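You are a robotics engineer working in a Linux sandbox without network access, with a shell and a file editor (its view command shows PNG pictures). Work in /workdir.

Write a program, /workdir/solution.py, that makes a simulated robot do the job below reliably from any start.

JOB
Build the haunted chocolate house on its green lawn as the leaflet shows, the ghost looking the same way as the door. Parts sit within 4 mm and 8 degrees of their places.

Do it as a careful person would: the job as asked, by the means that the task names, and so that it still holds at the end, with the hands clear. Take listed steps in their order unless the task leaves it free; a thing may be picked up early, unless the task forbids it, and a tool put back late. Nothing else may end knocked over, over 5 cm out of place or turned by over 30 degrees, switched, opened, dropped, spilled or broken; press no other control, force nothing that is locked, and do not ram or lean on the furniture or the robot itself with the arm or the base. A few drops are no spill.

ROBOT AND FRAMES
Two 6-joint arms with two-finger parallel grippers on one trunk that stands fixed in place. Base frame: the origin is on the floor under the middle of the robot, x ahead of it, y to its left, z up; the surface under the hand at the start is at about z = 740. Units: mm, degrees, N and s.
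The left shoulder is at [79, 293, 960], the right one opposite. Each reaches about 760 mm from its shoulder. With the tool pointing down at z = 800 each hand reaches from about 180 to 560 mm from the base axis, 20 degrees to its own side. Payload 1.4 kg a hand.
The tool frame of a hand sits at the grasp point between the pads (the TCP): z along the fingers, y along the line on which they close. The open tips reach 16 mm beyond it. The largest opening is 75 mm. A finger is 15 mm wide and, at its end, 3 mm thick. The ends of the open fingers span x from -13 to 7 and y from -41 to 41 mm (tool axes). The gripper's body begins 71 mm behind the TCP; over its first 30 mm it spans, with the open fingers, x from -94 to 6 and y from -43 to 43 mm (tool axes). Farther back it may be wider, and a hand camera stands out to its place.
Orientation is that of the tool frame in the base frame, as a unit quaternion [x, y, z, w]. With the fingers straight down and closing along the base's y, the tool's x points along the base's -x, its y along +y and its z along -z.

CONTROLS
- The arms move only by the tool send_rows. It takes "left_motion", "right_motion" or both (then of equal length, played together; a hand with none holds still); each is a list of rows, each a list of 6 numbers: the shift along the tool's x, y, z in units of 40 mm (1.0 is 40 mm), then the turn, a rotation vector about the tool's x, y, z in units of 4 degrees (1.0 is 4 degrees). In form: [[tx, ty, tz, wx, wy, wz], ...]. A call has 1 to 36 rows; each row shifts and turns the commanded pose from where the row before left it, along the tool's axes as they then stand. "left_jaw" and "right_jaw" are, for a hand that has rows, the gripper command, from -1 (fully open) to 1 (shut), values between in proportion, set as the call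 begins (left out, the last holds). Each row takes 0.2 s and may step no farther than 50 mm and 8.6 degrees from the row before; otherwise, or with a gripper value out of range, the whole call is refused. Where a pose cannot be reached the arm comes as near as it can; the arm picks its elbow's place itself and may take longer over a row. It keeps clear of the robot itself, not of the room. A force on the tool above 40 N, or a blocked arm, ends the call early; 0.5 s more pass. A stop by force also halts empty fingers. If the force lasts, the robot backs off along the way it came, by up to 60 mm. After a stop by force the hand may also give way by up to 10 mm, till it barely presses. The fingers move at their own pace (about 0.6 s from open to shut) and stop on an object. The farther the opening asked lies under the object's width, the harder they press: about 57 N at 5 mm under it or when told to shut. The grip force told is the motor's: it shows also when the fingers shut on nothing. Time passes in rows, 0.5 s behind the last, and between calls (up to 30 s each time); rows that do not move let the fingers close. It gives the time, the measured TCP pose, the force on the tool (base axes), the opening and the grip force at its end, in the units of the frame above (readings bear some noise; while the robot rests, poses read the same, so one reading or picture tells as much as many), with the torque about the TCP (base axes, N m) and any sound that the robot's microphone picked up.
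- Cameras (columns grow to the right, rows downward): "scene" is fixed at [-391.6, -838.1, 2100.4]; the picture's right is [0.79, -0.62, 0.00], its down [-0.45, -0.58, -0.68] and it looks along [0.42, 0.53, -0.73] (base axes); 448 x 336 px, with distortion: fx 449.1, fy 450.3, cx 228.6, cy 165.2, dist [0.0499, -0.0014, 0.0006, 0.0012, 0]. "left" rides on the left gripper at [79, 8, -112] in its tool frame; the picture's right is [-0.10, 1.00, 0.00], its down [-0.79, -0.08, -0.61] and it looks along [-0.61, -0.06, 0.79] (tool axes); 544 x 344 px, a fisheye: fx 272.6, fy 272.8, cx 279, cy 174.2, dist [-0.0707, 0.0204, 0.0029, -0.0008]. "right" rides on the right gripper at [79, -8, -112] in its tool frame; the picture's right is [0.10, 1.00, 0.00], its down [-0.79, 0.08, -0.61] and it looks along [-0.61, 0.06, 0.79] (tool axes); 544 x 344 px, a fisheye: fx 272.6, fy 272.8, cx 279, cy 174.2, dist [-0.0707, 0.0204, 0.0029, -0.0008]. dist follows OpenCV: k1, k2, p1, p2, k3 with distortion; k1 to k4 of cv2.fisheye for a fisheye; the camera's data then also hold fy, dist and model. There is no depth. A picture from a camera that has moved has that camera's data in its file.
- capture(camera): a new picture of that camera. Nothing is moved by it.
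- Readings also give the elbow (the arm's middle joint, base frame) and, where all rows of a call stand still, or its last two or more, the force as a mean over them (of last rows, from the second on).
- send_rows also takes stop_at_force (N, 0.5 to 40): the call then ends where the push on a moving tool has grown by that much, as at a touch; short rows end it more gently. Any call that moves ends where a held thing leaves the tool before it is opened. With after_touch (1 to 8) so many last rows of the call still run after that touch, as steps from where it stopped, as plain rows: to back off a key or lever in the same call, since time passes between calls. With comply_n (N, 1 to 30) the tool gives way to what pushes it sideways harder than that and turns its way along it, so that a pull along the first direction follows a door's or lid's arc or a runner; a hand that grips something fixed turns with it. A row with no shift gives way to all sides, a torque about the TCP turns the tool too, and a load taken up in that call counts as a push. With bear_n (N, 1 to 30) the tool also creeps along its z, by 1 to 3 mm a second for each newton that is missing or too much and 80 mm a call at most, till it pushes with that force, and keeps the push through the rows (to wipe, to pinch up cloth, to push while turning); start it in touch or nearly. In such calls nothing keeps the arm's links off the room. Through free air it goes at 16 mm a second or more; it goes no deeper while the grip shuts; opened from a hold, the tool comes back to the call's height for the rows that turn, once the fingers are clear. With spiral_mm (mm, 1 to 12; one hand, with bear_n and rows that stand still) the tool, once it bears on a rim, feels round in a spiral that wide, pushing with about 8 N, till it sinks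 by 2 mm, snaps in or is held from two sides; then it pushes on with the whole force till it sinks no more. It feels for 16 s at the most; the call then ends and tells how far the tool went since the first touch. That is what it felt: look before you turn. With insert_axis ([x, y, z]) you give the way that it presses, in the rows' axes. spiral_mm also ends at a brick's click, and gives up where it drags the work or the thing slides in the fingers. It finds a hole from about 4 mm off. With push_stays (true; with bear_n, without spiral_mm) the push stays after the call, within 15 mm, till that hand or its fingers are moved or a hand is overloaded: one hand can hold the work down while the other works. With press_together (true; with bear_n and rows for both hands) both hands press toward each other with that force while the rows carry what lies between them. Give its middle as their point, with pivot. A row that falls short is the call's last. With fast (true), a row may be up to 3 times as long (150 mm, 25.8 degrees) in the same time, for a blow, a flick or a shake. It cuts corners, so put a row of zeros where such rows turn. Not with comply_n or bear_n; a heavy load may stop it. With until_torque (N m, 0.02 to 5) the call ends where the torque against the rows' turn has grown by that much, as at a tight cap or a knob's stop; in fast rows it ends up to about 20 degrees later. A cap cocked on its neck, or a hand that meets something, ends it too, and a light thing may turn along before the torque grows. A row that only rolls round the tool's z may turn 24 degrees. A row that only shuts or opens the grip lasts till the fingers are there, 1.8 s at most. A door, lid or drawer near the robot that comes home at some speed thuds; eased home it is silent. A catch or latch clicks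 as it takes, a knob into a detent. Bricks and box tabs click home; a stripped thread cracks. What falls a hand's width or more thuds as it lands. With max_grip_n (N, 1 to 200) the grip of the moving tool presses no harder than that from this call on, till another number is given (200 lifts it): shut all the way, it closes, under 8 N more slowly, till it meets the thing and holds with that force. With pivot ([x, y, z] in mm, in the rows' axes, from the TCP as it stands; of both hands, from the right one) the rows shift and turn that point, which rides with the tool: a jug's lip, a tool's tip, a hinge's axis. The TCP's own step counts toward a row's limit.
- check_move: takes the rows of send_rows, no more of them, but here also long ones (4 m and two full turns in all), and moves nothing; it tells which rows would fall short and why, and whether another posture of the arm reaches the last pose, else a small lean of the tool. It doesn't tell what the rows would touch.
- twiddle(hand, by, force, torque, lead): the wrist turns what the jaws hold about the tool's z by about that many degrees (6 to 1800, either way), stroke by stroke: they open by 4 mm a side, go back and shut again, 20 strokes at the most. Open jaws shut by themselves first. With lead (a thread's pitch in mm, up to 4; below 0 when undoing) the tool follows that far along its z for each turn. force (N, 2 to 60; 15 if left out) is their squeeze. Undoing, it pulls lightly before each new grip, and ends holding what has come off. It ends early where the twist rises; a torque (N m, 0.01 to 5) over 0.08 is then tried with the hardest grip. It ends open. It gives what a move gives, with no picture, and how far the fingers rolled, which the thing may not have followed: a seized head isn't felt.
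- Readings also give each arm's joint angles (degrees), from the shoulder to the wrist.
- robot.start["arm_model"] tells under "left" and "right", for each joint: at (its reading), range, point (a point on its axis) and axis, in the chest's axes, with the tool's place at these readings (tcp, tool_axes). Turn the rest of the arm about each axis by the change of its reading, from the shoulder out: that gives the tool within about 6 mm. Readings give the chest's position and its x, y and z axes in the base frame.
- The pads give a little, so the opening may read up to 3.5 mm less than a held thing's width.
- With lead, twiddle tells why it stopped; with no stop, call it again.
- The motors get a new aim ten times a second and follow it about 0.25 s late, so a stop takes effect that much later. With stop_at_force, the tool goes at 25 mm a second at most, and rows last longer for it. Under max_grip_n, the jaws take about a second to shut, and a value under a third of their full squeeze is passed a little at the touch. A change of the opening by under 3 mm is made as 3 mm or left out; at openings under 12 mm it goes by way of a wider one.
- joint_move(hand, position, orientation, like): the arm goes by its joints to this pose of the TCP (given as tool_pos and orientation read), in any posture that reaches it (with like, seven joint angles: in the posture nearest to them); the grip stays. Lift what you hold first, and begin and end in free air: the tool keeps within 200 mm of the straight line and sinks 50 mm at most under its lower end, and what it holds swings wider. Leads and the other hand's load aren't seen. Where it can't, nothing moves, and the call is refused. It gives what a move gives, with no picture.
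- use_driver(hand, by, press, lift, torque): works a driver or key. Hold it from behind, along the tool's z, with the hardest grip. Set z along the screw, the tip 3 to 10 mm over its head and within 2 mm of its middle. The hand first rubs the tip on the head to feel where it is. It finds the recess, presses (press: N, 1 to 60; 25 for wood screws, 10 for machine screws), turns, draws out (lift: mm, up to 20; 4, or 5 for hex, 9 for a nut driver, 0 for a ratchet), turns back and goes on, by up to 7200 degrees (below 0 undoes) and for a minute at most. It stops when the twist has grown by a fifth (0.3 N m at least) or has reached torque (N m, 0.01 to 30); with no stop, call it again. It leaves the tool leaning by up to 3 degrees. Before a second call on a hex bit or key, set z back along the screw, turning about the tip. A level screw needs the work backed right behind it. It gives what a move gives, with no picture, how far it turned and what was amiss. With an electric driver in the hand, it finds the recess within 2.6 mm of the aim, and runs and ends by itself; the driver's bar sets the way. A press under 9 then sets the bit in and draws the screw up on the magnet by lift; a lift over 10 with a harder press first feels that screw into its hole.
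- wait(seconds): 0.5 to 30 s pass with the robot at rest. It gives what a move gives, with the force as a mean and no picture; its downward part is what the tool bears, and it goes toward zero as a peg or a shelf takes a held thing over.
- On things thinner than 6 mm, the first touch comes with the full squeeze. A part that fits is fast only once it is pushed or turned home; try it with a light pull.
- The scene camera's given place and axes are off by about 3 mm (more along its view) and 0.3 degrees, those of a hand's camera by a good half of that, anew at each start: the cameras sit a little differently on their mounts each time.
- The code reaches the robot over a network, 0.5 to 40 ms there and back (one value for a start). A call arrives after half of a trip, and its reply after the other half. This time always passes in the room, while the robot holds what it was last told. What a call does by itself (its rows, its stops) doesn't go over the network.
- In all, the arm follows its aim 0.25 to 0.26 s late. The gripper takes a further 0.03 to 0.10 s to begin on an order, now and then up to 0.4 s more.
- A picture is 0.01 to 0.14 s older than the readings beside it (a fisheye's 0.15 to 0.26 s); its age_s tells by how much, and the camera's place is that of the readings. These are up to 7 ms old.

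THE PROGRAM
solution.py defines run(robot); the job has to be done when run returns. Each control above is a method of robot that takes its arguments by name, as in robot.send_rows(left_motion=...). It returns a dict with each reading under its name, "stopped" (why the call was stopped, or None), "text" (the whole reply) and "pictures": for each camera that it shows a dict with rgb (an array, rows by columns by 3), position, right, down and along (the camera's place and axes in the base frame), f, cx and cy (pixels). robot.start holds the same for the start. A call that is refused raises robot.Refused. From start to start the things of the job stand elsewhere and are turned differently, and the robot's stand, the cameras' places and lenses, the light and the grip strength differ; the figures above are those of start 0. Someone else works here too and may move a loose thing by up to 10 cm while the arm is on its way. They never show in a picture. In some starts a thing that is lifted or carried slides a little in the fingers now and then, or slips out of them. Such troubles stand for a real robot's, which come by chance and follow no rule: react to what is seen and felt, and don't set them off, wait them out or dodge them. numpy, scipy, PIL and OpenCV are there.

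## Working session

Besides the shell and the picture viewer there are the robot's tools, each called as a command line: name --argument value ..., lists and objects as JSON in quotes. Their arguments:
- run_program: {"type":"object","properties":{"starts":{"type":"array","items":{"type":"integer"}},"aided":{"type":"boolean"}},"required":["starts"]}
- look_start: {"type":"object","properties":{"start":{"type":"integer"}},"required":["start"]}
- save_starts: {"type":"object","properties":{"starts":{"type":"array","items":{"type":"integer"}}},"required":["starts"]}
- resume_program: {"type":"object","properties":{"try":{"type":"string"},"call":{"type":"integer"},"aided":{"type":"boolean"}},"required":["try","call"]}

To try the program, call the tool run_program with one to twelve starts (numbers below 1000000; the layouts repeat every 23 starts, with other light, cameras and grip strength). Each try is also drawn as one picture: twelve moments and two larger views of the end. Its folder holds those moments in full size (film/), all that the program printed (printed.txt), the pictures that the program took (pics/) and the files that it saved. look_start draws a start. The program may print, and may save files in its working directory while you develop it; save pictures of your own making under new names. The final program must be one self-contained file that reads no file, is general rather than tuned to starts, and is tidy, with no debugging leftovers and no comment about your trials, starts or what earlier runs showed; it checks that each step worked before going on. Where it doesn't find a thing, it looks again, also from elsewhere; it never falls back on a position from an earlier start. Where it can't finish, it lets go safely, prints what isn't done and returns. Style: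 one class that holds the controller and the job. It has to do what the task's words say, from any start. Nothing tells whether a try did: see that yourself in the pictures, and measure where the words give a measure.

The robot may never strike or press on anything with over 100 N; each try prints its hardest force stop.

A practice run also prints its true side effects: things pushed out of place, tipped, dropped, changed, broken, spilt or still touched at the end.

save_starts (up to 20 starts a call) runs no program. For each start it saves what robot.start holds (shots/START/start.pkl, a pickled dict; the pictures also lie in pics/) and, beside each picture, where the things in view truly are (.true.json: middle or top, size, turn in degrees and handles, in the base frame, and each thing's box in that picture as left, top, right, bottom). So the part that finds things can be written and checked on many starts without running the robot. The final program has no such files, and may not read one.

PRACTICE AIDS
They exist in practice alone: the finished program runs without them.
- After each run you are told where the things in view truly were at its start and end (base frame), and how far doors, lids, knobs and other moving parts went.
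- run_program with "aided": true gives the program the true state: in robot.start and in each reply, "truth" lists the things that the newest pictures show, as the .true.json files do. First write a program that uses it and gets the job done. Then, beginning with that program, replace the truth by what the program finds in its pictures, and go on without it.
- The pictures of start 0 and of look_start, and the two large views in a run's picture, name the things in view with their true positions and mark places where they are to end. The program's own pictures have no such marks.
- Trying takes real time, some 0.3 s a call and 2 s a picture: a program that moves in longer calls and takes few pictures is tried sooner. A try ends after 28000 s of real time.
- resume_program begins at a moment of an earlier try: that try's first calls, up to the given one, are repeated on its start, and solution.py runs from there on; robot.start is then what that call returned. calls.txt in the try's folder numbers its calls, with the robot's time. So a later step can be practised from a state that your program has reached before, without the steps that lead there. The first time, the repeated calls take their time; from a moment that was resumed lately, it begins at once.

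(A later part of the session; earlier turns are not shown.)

```bash
cd /workdir; cp a.py a2.py; cat > a.py <<'E'
from ed import F
F('p2').cut("""    def clues(self, view):
""","""    def stands_shown(""",'''    def clues(self, view, sought):
        """For every third pixel of a view: the odds of each colour, and the depth and colour of what is known there.

        A tombstone may look as pale as paper, and so may much else: the holes, the robot and the floor.
        """
        self.follow(view.arm, view.joints)
        pixels = np.stack(np.meshgrid(np.arange(1, view.rgb.shape[1], 3), np.arange(1, view.rgb.shape[0], 3)), -1)
        rays, camera = to_rays(view.lens, pixels), self.place(view.arm.camera)
        depth, colour, _ = (values.reshape(pixels.shape[:2]) for values in self.cast(view, rays.reshape(-1, 3)))
        odds = np.array([cv2.blur(odds, (3, 3)) for odds in view.odds])
        odds[COLOUR['green']] = cv2.dilate(odds[[COLOUR['green'], COLOUR['moss']]].sum(0), np.ones((5, 5)))
        if sought.kind == 'tombstone':
            stone = odds[[COLOUR['grey'], COLOUR['paper']]].sum(0)
            odds[COLOUR['grey']] = cv2.morphologyEx(stone, cv2.MORPH_CLOSE, np.ones((5, 5)))
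            ahead = camera[0, 3] + rays @ camera[0, :3] * (camera[2, 3] - TABLE) / (-rays @ camera[2, :3]).clip(0.01)
            pale = np.isin(colour, [COLOUR[name] for name in ('hole', 'paper', 'black')])
            colour[pale | (colour < 0) & (ahead < self.edge + 5)] = COLOUR['grey']
        return Record(camera=np.linalg.inv(camera).astype(np.float32), lens=view.lens, depth=depth, colour=colour,
                      framed=self.framed(view, pixels), odds=odds[:, 1::3, 1::3])

''')
F('p2').sub("clues = [self.clues(view) for view in views]","clues = [self.clues(view, thing) for view in views]")
F('p2').sub("clues, about = {id(view): self.clues(view) for view in views}","clues, about = {id(view): self.clues(view, thing) for view in views}")
F('p4').sub("[self.clues(view) for view in views]","[self.clues(view, part) for view in views]")
F('p2').sub('''np.random.default_rng(thing.attempts)

        def rated(middles, attitudes):
            """The poses, none of them sunk into the table, and their scores. Nothing stands on its tip."""
''','''np.random.default_rng(thing.attempts)
        rests = [(other.shape, self.place(other)) for other in self.things
                 if self.known(other) and other is not self.leaflet]

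        def rated(middles, attitudes):
            """The poses, none of them sunk into the table, and their scores. Nothing hovers or stands on its tip."""
''')
F('p2').sub('''            steady = (poses[:, 2, 2] > -0.9) | (thing.kind not in POINTED)
''','''            hovering = np.minimum(height, distances(rests, middles) - radius).clip(0)
            steady = ((poses[:, 2, 2] > -0.9) | (thing.kind not in POINTED)) / (1 + (hovering / 15) ** 2)
''')
F('p2').sub('''            rests = turn(Z, random.uniform(0, 360, 2000)) @ turn(X, random.choice([0, 90, 90, -90], 2000))
            attitudes = np.vstack([rests, MEETINGS[:2000]])[:, :3, :3]
''','''            lying = turn(Z, random.uniform(0, 360, 2000)) @ turn(X, random.choice([0, 90, 90, -90], 2000))
            attitudes = np.vstack([lying, MEETINGS[:2000]])[:, :3, :3]
''')
E
python3 a.py; grep -n "clues(" src/*.py fb.py; sed -i 's/b.clues(vs\[n\])/b.clues(vs[n],part)/; s/b.clues(v) /b.clues(v,part) /' a2.py; sed -i 's/^b.edge=190;/b.reset(b.leaflet,None,None,0);b.edge=200;/' a2.py; export OMP_NUM_THREADS=1 OPENBLAS_NUM_THREADS=1; python3 a2.py 2>&1 | sed 's/array//g'
```

```text
src/p2.py:523:    def clues(self, view, sought):
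src/p2.py:558:        clues = [self.clues(view, thing) for view in views]
src/p2.py:696:        clues, about = {id(view): self.clues(view, thing) for view in views}, adjoint(shift(*thing.shape.middle))
src/p4.py:113:        score, pose = self.lies_shown(part, [self.clues(view, part) for view in views])[0]
[(0.66, ([704.,  46., 761.])), (0.62, ([734.,  56., 765.])), (0.62, ([734.,  49., 763.]))]
    False False
[(0.81, ([668.,  74., 766.])), (0.8, ([672.,  68., 766.])), (0.8, ([669.,  71., 766.]))]
    False False
[(0.75, ([664.,  59., 765.])), (0.75, ([666.,  54., 766.])), (0.74, ([665.,  49., 765.]))]
    False False
[(1.02, ([448.,  71., 761.])), (1.01, ([450.,  71., 761.])), (0.96, ([447.,  71., 760.]))]
    True (([448. ,  71.4, 761. ]), ([ 0.1,  1. , -0. ]), ([0., 0., 1.]))
[(0.64, ([672.,  63., 766.])), (0.64, ([671.,  52., 765.])), (0.63, ([671.,  54., 765.]))]
    False False
[(0.13, ([470., 191., 788.])), (0.13, ([471., 170., 764.])), (0.13, ([470., 187., 775.]))]
    False False
[(0.07, ([324., 137., 820.])), (0.05, ([335., 130., 830.])), (0.05, ([314., 145., 824.]))]
    False False
[(0.2, ([472., 186., 778.])), (0.19, ([473., 191., 782.])), (0.19, ([478., 170., 776.]))]
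    False False
[(0.53, ([467., 193., 780.])), (0.51, ([468., 193., 783.])), (0.5, ([465., 197., 789.]))]
    False False
```

```bash
cd /workdir; cat > a.py <<'E'
from ed import F
F('p2').sub("""            colour[pale | (colour < 0) & (ahead < self.edge + 5)] = COLOUR['grey']
""","""            colour[pale | (colour < 0) & ((ahead < self.edge + 5) | (ahead > LEAFLET_FOOT))] = COLOUR['grey']
""")
F('p2').sub("LEAFLET_AREA = (620, 960), (-200, 480)","LEAFLET_AREA, LEAFLET_FOOT = ((620, 960), (-200, 480)), 650")
E
python3 a.py; grep -n "UNSEEN_LEAFLET =\|WORK_AREA =" -A1 src/p1.py; export OMP_NUM_THREADS=1 OPENBLAS_NUM_THREADS=1; python3 a2.py 2>&1 | sed 's/array//g' | head -10; sed -n 20,40p fb.py; grep -l "seek fallen" runs/*/log.txt | sed 's/runs.//; s/_start.*//' | uniq -c | tr '\n' ' '
```

```text
457:UNSEEN_LEAFLET = dark([box((640, 1000), (-700, 800), (TABLE, 1010))])
458:WORK_AREA = (150, 800), (-470, 640)
459-FAR, NO_LOAD = 70.0, np.zeros((0, 3))
[(0.77, ([449.,  71., 763.])), (0.76, ([448.,  71., 764.])), (0.7, ([450.,  72., 762.]))]
    True (([447.1,  70.7, 763.8]), ([-0.1, -1. ,  0.2]), ([-0.1, -0.2, -1. ]))
[(0.72, ([450.,  71., 762.])), (0.69, ([451.,  71., 762.])), (0.66, ([450.,  70., 760.]))]
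    True (([449. ,  71.3, 760.8]), ([ 0.1,  1. , -0. ]), ([0.1, 0. , 1. ]))
[(1.15, ([449.,  73., 761.])), (1.13, ([448.,  68., 764.])), (1.09, ([444.,  70., 771.]))]
    True (([447.7,  71.5, 760.2]), ([ 0.1,  1. , -0. ]), ([0., 0., 1.]))
[(1.02, ([448.,  71., 761.])), (1.01, ([450.,  71., 761.])), (0.96, ([447.,  71., 760.]))]
    True (([448. ,  71.4, 761. ]), ([ 0.1,  1. , -0. ]), ([0., 0., 1.]))
[(0.94, ([444.,  78., 774.])), (0.92, ([446.,  84., 777.])), (0.84, ([444.,  76., 776.]))]
    True (([447.2,  71.6, 760.9]), ([ 0.1,  1. , -0. ]), ([0., 0., 1.]))
    for n in ns:
        c,a=load(run,n);arm=b.arms[a.hand]
        for h in b.arms: b.follow(b.arms[h],c.arms[h].joints);b.arms[h].gap=c.arms[h].gap
        views.append(b.make_view(arm,c.robot.r.pic))
        for t in (b.lawn,b.block): b.track(views[-1],t)
    t0=time.time();found=b.seek_fallen(th,views)
    if found:
        m=apply(th.pose,th.shape.middle)[0];t=min(T,key=lambda t:length(m-t[0]));tilt=np.degrees(np.arccos(th.pose[2,2].clip(-1,1)))
        bad=length((m-t[0])[:2])>14 or abs(m[2]-t[0][2])>4 or abs(tilt-t[1])>7
        print(run[4:],kind[:4],ns[-1],'BAD' if bad else 'ok ',m-t[0],'tilt %.0f/%.0f'%(tilt,t[1]),' '.join('%.0f'%(100*v) for v in b.trusts),'%.1fs'%(time.time()-t0),flush=True)
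    else: print(run[4:],kind[:4],ns[-1],'NONE',T,' '.join('%.0f'%(100*v) for v in b.trusts),flush=True)
     12 026       2 027       4 028       1 029       1 030       2 031       3 037       1 038 
```

```bash
cd /workdir; time ./fb.sh '0[23][01678]' > /tmp/new.txt; grep -c " ok " /tmp/new.txt; grep -v " ok " /tmp/new.txt | cut -c1-150
```

```text
0
 ~~~~^^^^^^^^^^^^^^
 ~~~~^^^^^^^^^^^^^^
 File "/workdir/fb.py", line 8, in <module>
 File "/workdir/fb.py", line 8, in <module>
Traceback (most recent call last):
Traceback (most recent call last):
FileNotFoundError: [Errno 2] No such file or directory: 'runs/020_start2/log.txt'
FileNotFoundError: [Errno 2] No such file or directory: 'runs/020_start2/log.txt'
 for l in open(d+'/log.txt'):
 for l in open(d+'/log.txt'):
real	0m0.460s
user	0m0.865s
sys	0m0.036s
```

```bash
cd /workdir; for p in '02[678]' '03[017]'; do ./fb.sh "$p"; done > /tmp/new.txt; grep -c " ok " /tmp/new.txt; grep -v " ok " /tmp/new.txt | cut -c1-150; mv src src_new; cp -r old/src_c20 src; for p in '02[678]' '03[017]'; do ./fb.sh "$p"; done > /tmp/old.txt; rm -r src; mv src_new src; echo OLD; grep -c " ok " /tmp/old.txt; grep -v " ok " /tmp/old.txt | cut -c1-150
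```

```text
5




 ~~~~^^^^^^^^^^^^^^^^^^^^^^^^^^^^^^^^^^^
 ~~~~^^^^^^^^^^^^^^^^^^^^^^^^^^^^^^^^^^^
 ~~~~~~~~^^^^^^^^^^^^^^^^^^^^^^^^^^^^^^^^^^
 ~~~~~~~~^^^^^^^^^^^^^^^^^^^^^^^^^^^^^^^^^^
 ~~~~^^^^^^^^^^^^
 ~~~~^^^^^^^^^^^^
 ^^^^^^^^^^^^^^^^^^^^^^^^
 ^^^^^^^^^^^^^^^^^^^^^^^^
StopIteration
StopIteration
 File "/tmp/sol_lk.py", line 2524, in <genexpr>
 File "/tmp/sol_lk.py", line 2524, in <genexpr>
 File "/tmp/sol_lk.py", line 2524, in resume
 File "/tmp/sol_lk.py", line 2524, in resume
 File "/workdir/fb.py", line 18, in <module>
 File "/workdir/fb.py", line 18, in <module>
 File "/workdir/lk.py", line 23, in load
 File "/workdir/lk.py", line 23, in load
Traceback (most recent call last):
Traceback (most recent call last):
Traceback (most recent call last):
Traceback (most recent call last):
The above exception was the direct cause of the following exception:
The above exception was the direct cause of the following exception:
 b,arm=load(run,ns[-1]);views=[];th=[t for t in b.things if t.kind==kind and (t.pose is None or t.missed or kind in LOOSE)][0]
 b,arm=load(run,ns[-1]);views=[];th=[t for t in b.things if t.kind==kind and (t.pose is None or t.missed or kind in LOOSE)][0]
RuntimeError: generator raised StopIteration
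RuntimeError: generator raised StopIteration
 r=R(run,n);b=Dev(Proxy(r));b.resume(f'runs/{run}/ck{n:03d}_look.pkl');b.robot.n=n-1;b.reply=r.last or b.reply;b.checkpoint=lambda t:None
 r=R(run,n);b=Dev(Proxy(r));b.resume(f'runs/{run}/ck{n:03d}_look.pkl');b.robot.n=n-1;b.reply=r.last or b.reply;b.checkpoint=lambda t:None
 s.roof, s.tower, s.ghost = (next(p for p in s.parts if p.kind == k) for k in ('roof', 'tower', 'ghost'))
 s.roof, s.tower, s.ghost = (next(p for p in s.parts if p.kind == k) for k in ('roof', 'tower', 'ghost'))
 s.roof, s.tower, s.ghost = (next(p for p in s.parts if p.kind == k) for k in ('roof', 'tower', 'ghost'))
 s.roof, s.tower, s.ghost = (next(p for p in s.parts if p.kind == k) for k in ('roof', 'tower', 'ghost'))
start86 roof 299 NONE [([561.0, -336.0, 786.0], 0)] 17 6 15 14 11 16 18 19
OLD
5




 ~~~~^^^^^^^^^^^^^^^^^^^^^^^^^^^^^^^^^^^
 ~~~~^^^^^^^^^^^^^^^^^^^^^^^^^^^^^^^^^^^
 ~~~~~~~~^^^^^^^^^^^^^^^^^^^^^^^^^^^^^^^^^^
 ~~~~~~~~^^^^^^^^^^^^^^^^^^^^^^^^^^^^^^^^^^
 ~~~~^^^^^^^^^^^^
 ~~~~^^^^^^^^^^^^
 ^^^^^^^^^^^^^^^^^^^^^^^^
 ^^^^^^^^^^^^^^^^^^^^^^^^
StopIteration
StopIteration
 File "/tmp/sol_lk.py", line 2513, in <genexpr>
 File "/tmp/sol_lk.py", line 2513, in <genexpr>
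 File "/tmp/sol_lk.py", line 2513, in resume
 File "/tmp/sol_lk.py", line 2513, in resume
 File "/workdir/fb.py", line 18, in <module>
 File "/workdir/fb.py", line 18, in <module>
 File "/workdir/lk.py", line 23, in load
 File "/workdir/lk.py", line 23, in load
Traceback (most recent call last):
Traceback (most recent call last):
Traceback (most recent call last):
Traceback (most recent call last):
The above exception was the direct cause of the following exception:
The above exception was the direct cause of the following exception:
 b,arm=load(run,ns[-1]);views=[];th=[t for t in b.things if t.kind==kind and (t.pose is None or t.missed or kind in LOOSE)][0]
 b,arm=load(run,ns[-1]);views=[];th=[t for t in b.things if t.kind==kind and (t.pose is None or t.missed or kind in LOOSE)][0]
RuntimeError: generator raised StopIteration
RuntimeError: generator raised StopIteration
 r=R(run,n);b=Dev(Proxy(r));b.resume(f'runs/{run}/ck{n:03d}_look.pkl');b.robot.n=n-1;b.reply=r.last or b.reply;b.checkpoint=lambda t:None
 r=R(run,n);b=Dev(Proxy(r));b.resume(f'runs/{run}/ck{n:03d}_look.pkl');b.robot.n=n-1;b.reply=r.last or b.reply;b.checkpoint=lambda t:None
 s.roof, s.tower, s.ghost = (next(p for p in s.parts if p.kind == k) for k in ('roof', 'tower', 'ghost'))
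 s.roof, s.tower, s.ghost = (next(p for p in s.parts if p.kind == k) for k in ('roof', 'tower', 'ghost'))
 s.roof, s.tower, s.ghost = (next(p for p in s.parts if p.kind == k) for k in ('roof', 'tower', 'ghost'))
 s.roof, s.tower, s.ghost = (next(p for p in s.parts if p.kind == k) for k in ('roof', 'tower', 'ghost'))
start86 roof 299 NONE [([561.0, -336.0, 786.0], 0)] 17 6 15 14 11 16 18 19
```

```bash
cd /workdir; cat > a.py <<'E'
from syn import *
r,b=house('040_start102',(371,12,160),(346,340,-64),range(7),{9:(342,-373),10:(398,-160)})
b.edge=200;part=b.parts[7];part.parent=part.pose=None;arm=b.arms['left']
for n in (343,347,351,355,359,363,367,371,376,380,384,388,393,397,401,405,409):
    b.loosen(b.lawn,spread(1,1,0,0,0,.5))
    h,r.pic=r.get(r.files[n]);tools={k:arm_frames(k,PARKED)[-1] for k in SIDE};tools[h]=b.camera_pose(r.pic)@np.linalg.inv(r.mount[h])
    rep=reply_of(tools);rep['left_finger_gap']=29;b.take_readings(rep);b.resting=True;v=b.look(arm)
    t=between(b.place(b.lawn)@b.seats(part)[0],b.place(arm.tool))
    print(n,'%.2f'%b.lawn.support,t[:3,3].round(1),'z',t[:3,2].round(2),'y',t[:3,1].round(2))
E
export OMP_NUM_THREADS=1 OPENBLAS_NUM_THREADS=1; python3 a.py;  CROP="205 115 335 205" python3 mp.py 040_start102 4 390 343 351 355 359 371 376 384 388 401 405 409 409
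```

```text
343 0.94 [ 3.6 -8.8 98.3] z [-0.   0.4 -0.9] y [ 1.  0. -0.]
347 0.96 [-7.3 -0.2 52.1] z [ 0.2  0.4 -0.9] y [1.  0.  0.2]
351 0.86 [-3.5  0.3 50.6] z [ 0.2  0.4 -0.9] y [1.  0.  0.2]
355 0.88 [-3.1  2.2 45.7] z [ 0.2  0.4 -0.9] y [1.  0.  0.2]
359 0.84 [ 1.1  2.4 43.8] z [-0.   0.4 -0.9] y [1. 0. 0.]
363 0.81 [ 0.8  6.  43.8] z [-0.   0.4 -0.9] y [1. 0. 0.]
367 0.81 [ 0.6  7.8 43.7] z [-0.   0.4 -0.9] y [ 1.  0. -0.]
371 0.81 [ 0.3  9.2 43.6] z [-0.   0.4 -0.9] y [ 1.  0. -0.]
376 0.84 [ 2.1 10.5 58.8] z [-0.   0.4 -0.9] y [1. 0. 0.]
380 0.92 [ 7.9  2.4 56.5] z [-0.2  0.3 -0.9] y [ 1.   0.  -0.2]
384 0.92 [ 6.4  2.3 58.6] z [-0.2  0.3 -0.9] y [ 1.   0.  -0.2]
388 0.88 [ 6.2  3.  52.3] z [-0.2  0.3 -0.9] y [ 1.   0.  -0.2]
393 0.94 [ 6.1  3.4 60.5] z [-0.2  0.3 -0.9] y [ 1.   0.  -0.2]
397 0.93 [ 7.7  3.3 58.7] z [-0.2  0.3 -0.9] y [ 1.   0.  -0.2]
401 0.93 [ 6.1  3.3 60.5] z [-0.2  0.4 -0.9] y [ 1.   0.  -0.2]
405 0.92 [ 6.   1.4 53.3] z [-0.2  0.4 -0.9] y [ 1.   0.  -0.2]
409 0.81 [-0.8  3.2 44.2] z [-0.   0.4 -0.9] y [1. 0. 0.]
```

View /tmp/m.png

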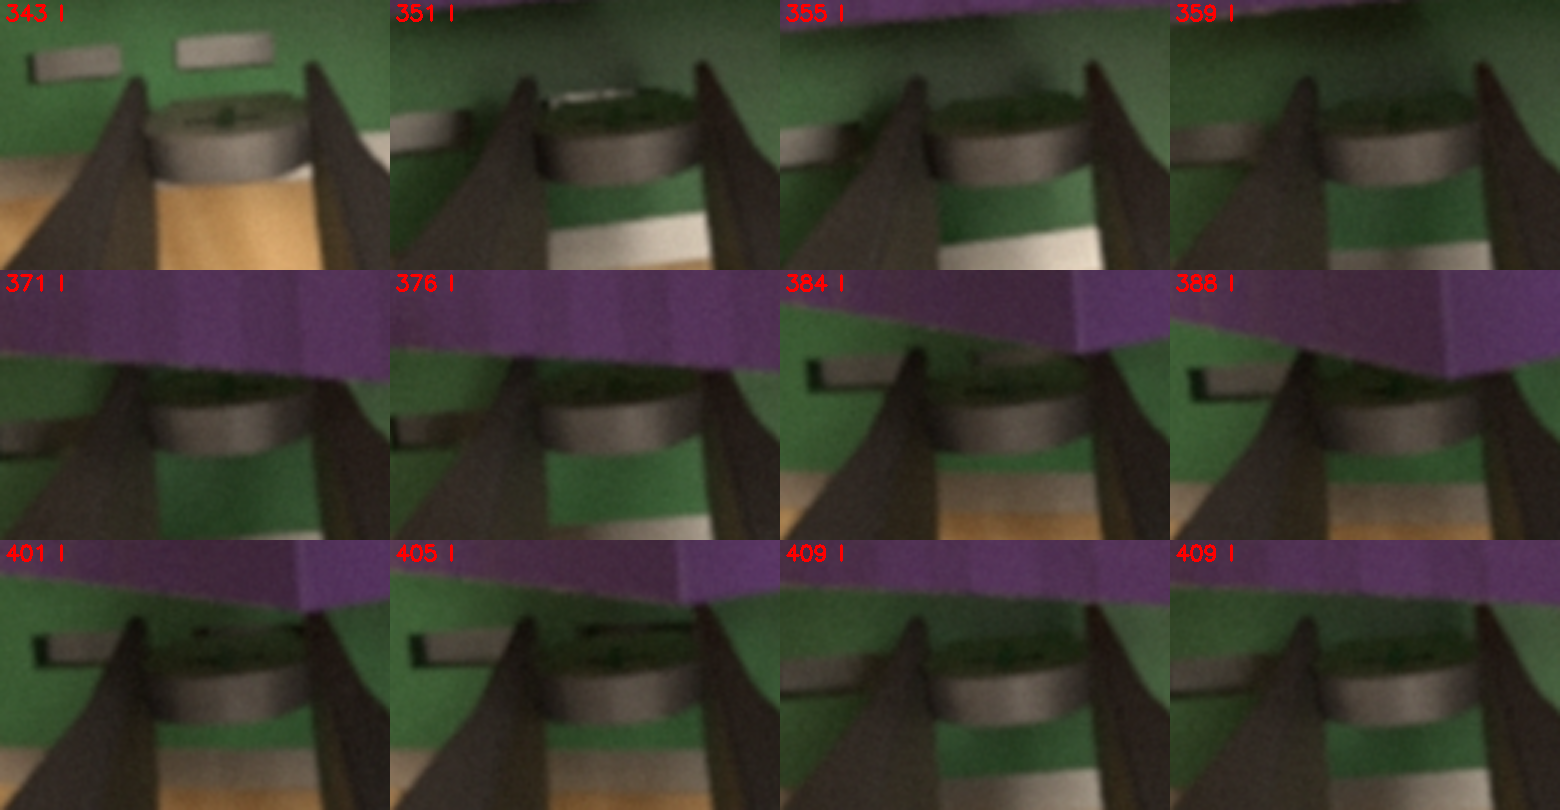

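```bash
cd /workdir; cat > a3.py <<'E'
from syn import *
r,b=house('040_start102',(371,12,160),(346,340,-64),range(7),{9:(342,-373),10:(398,-160)})
b.edge=200;part=b.parts[7];part.parent=part.pose=None;arm=b.arms['left']
def look(n):
    h,r.pic=r.get(r.files[n]);tools={k:arm_frames(k,PARKED)[-1] for k in SIDE};tools[h]=b.camera_pose(r.pic)@np.linalg.inv(r.mount[h])
    rep=reply_of(tools);rep['left_finger_gap']=29;b.take_readings(rep);b.resting=True;return b.look(arm)
look(343)
t=between(b.place(b.lawn)@b.seats(part)[0],b.place(arm.tool))
g=max(part.grasps,key=lambda g:np.trace(g.pose[:3,:3].T@t[:3,:3]));arm.held,arm.grasp=part,g
b.reset(part,arm.tool,np.linalg.inv(g.pose)@shift(z=1.5),0);axes=adjoint(np.linalg.inv(part.pose));b.loosen(part,axes@spread(.6,.4,.6,.6,.7,.6)@axes.T)
of=Builder.fit;log=[]
def fit(self,view,family,by_colour=True):
    s=of(self,view,family,by_colour)
    if part in family: log.append('%.0f/%d z%.1f'%(100*s,part.shown,(g.pose@part.pose)[2,3]))
    return s
Builder.fit=fit
for n in (343,347,351,355,359,363,367,371,376,380,384,388,393,397,401,405,409):
    b.loosen(b.lawn,spread(1,1,0,0,0,.5));b.loosen(part,b.slack(part)/400);log.clear();look(n)
    print(n,as_step(g.pose@part.pose).round(1),as_step(between(b.place(b.lawn)@b.seats(part)[0],b.place(part)))[:3].round(1),' '.join(log))
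E
export OMP_NUM_THREADS=1 OPENBLAS_NUM_THREADS=1; python3 a3.py
```

```text
343 [-0.   0.   1.5 -0.   0.   0. ] [ 3.5 -8.8 63.8] 0/0 z1.5
347 [ 0.  -0.1  1.5  0.1 -0.   0. ] [-0.8 -0.3 18.3] 71/24 z1.5 71/24 z1.5 78/41 z-0.0
351 [ 0.  -0.   1.5  0.3 -0.  -0.1] [ 3.1  0.1 16.6] 75/24 z1.5 75/24 z1.5 67/39 z0.1
355 [ 0.  -0.   1.5  0.3 -0.   0.1] [ 3.5  2.1 11.7] 59/41 z1.5 59/41 z1.5 51/41 z0.6 80/25 z-8.8 65/23 z-19.2
359 [ 0.   0.   1.5  0.4  0.  -0. ] [1.2 3.3 9.1] 78/40 z1.5 78/40 z1.5 84/25 z-1.9
363 [ 0.   0.1  1.4  0.5  0.1 -0. ] [0.9 5.2 9. ] 72/40 z1.4 72/40 z1.4 84/25 z-2.6
367 [ 0.   0.1  1.4  0.5  0.  -0. ] [0.6 6.8 8.8] 79/28 z1.4 79/28 z1.4 87/23 z-0.3
371 [ 0.   2.9 -0.3  5.   0.  -0.1] [ 0.2 11.2  6.7] 83/23 z1.3 83/23 z1.3 100/21 z-0.3
376 [ 0.2  0.5 -4.1  3.  -0.2  0.1] [ 2.3 10.1 17.9] 81/26 z-4.1 81/26 z-4.1 80/25 z-4.2
380 [ 0.1  0.2 -4.9  2.9 -0.2  0.1] [ 0.3 -0.7 15.5] 92/24 z-4.9
384 [ 0.1  0.1 -5.2  2.8 -0.2  0. ] [-1.5 -1.1 17.2] 83/24 z-5.2 83/24 z-5.2 80/25 z-5.5
388 [ 0.1  0.1 -5.8  2.9 -0.2 -0. ] [-2.1 -0.5 10.4] 96/24 z-5.8
393 [ 0.1  0.  -5.8  2.8 -0.2 -0. ] [-2.4 -0.1 18.6] 85/26 z-5.8 85/26 z-5.8 88/25 z-5.2
397 [ 0.1 -0.  -6.1  2.8 -0.2 -0. ] [-0.7 -0.3 16.4] 92/25 z-6.1
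401 [ 0.  -0.1 -6.4  2.9 -0.2 -0.1] [-2.3  0.5 17.9] 88/26 z-6.4
405 [ 0.  -0.  -6.7  3.  -0.2 -0.1] [-2.4 -1.4 10.3] 92/25 z-6.7
409 [ 0.1  0.2 -6.7  3.4 -0.2 -0. ] [-0.7  1.   0.3] 78/41 z-6.7 78/41 z-6.7 80/40 z-7.7
```

```bash
cd /workdir; cat rp.py rpa.sh rpc.py | cut -c1-260
```

```text
# replay the estimation of insertions: rp.py KIND4 RUN...   env MODE
from lk import *
import re
Dev.say=lambda *a:None
H={'side':32,'moon':59,'door':59,'tomb':22,'towe':59,'spir':32,'ghos':29,'pump':23}
class RR:
    Refused=ValueError
    def __init__(s,run):
        s.start=pickle.load(open('shots/19/start.pkl','rb'));s.log={c[0]:c for c in pickle.load(open(f'runs/{run}/calls.pkl','rb'))}
        caps=[n for n,c in s.log.items() if c[1]=='capture'];s.files=dict(zip(caps,pics(run)[-len(caps):]))
    def capture(s,camera):
        s.n+=1;c=s.log[s.n];assert c[2]['camera']==camera
        d=json.load(open(s.files[s.n][:-4]+'.json'));d['rgb']=np.array(Image.open(s.files[s.n]).convert('RGB'))
        return dict(c[3],pictures={camera:d})
kind=sys.argv[1];E=[]
for run in sys.argv[2:]:
    r=RR(run)
    for ck in sorted(glob.glob(f'runs/{run}/ck*_watch.pkl')):
        b=Dev(Proxy(r));b.resume(ck);b.checkpoint=lambda t:None;b.look=lambda a,trusting=False:Builder.look(b,a,trusting)
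        arm=b.holder();th=arm.held
        if th.kind[:4]!=kind: continue
        if th.kind[:4]==kind and len(E)>int(os.environ.get('MAX',999)): continue
        if os.environ.get('TIGHT'):
            sy,sr,ky,kr=map(float,os.environ['TIGHT'].split(','))
            g=arm.grasp;loose=np.array([1,0,1,g.pinch,1,th.kind in ROUND or g.pinch])
            th.pose=as_pose(as_step(th.pose@g.pose)*loose)@np.linalg.inv(g.pose);ax=adjoint(np.linalg.inv(th.pose))
            b.renew(th,ax*loose@np.linalg.inv(ax),ax@spread(0,sy,0,sr,0,sr)@ax.T)
            def slack(thing,b=b):
                if b.in_hand(thing):
                    axes=adjoint(np.linalg.inv(thing.pose))
                    return axes@spread(1.5,ky,1.5,kr,4,kr)@axes.T+spread(0,0,4,0,0,0)*1
                return Builder.slack(b,thing)
            b.slack=slack
        r.n=b.robot.n;b.robot=r;base=th.base;b.watcher=b.arms[OTHER[arm.hand]];out=[];count=0;first=True
        while count<int(os.environ.get('N',14)):
            c=r.log.get(r.n+1)
            if not c: break
            if c[1]=='capture':
                want=[b.watcher.hand,arm.hand] if b.watcher else [arm.hand]
                if [r.log[r.n+1+k][2].get('camera') for k in range(len(want))]!=want: break
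                if first and os.environ.get('J'): b.loosen(th,b.slack(th))
                b.resting=True;b.look_holding(arm);count+=1;first=False
                T=r.log[r.n][3]['truth'];ts=sorted([t for t in T if kind in t['name']],key=lambda t:length(t['centre']-b.place(th)[:3,3]-[0,0,H[kind]]))
                la=[t for t in T if 'lawn' in t['name']]
                if ts and la:
                    est=apply(between(b.lawn.pose,b.place(th)),np.array([0,0,H[kind]]))[0]
                    tr=apply(np.linalg.inv(shift(*la[0]['centre'][:2],TABLE)@turn(Z,la[0]['yaw'])),np.array(ts[0]['centre'],float))[0]
                    out.append(est-tr)
            else:
                r.n+=1
                if not first and c[1]=='send_rows' and (arm.hand+'_motion' not in c[2] or arm.hand+'_jaw' in c[2] or len(c[2][arm.hand+'_motion'])>20): break
                b.take_readings(c[3])
                if not first and c[1]=='send_rows' and len(c[2][arm.hand+'_motion']) in (13,10):
                    b.loosen(arm.tool,spread(*JOLT*float(os.environ.get('J',0))));b.nudged(base)
        out=np.array(out)
        if len(out): E+=list(out);print(run[4:],os.path.basename(ck)[2:5],'y',out[:,1].round(0).astype(int),'z',out[:,2].round(0).astype(int),as_step(th.pose@arm.grasp.pose),flush=True)
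E=np.array(E);print('rms',np.sqrt((E**2).mean(0)).round(2),'>2:',(abs(E)>2).mean(0).round(2),len(E))
#!/bin/bash
# rpa.sh TAG : replay all kinds
cd /workdir; R=$(cd runs; ls -d ${RUNS:-028_* 027_*})
for k in ${KINDS:-side moon door tomb towe spir ghos pump}; do N=${N:-8} python3 rp.py $k $R | sed "s/^/$k /"; done > /tmp/rp_$1.txt 2>&1
# compare replays: rpc.py TAG TAG..
import sys,re,numpy as np
D=[]
for t in sys.argv[1:]:
    d={}
    for l in open(f'/tmp/rp_{t}.txt'):
        m=re.match(r'(\w+) start(\d+) (\d+) y \[(.*?)\] z \[(.*?)\]',l)
        if m: d[m.group(1,2,3)]=np.array([m.group(4).split(),m.group(5).split()],int)
    D.append(d)
keys=[k for k in D[0] if all(k in d for d in D) and min(abs(d[k]).max() for d in D)<15]
for kind in dict.fromkeys(k[0] for k in keys):
    print(kind,[(np.sqrt((np.hstack([d[k] for k in keys if k[0]==kind])**2).mean(1)).round(2).tolist(),sum(abs(d[k]).max()>2 for k in keys if k[0]==kind).item()) for d in D],sum(k[0]==kind for k in keys))
for k in keys:
    m=[int(abs(d[k]).max()) for d in D]
    if max(m)>3: print(*k,m,end='; ')
```

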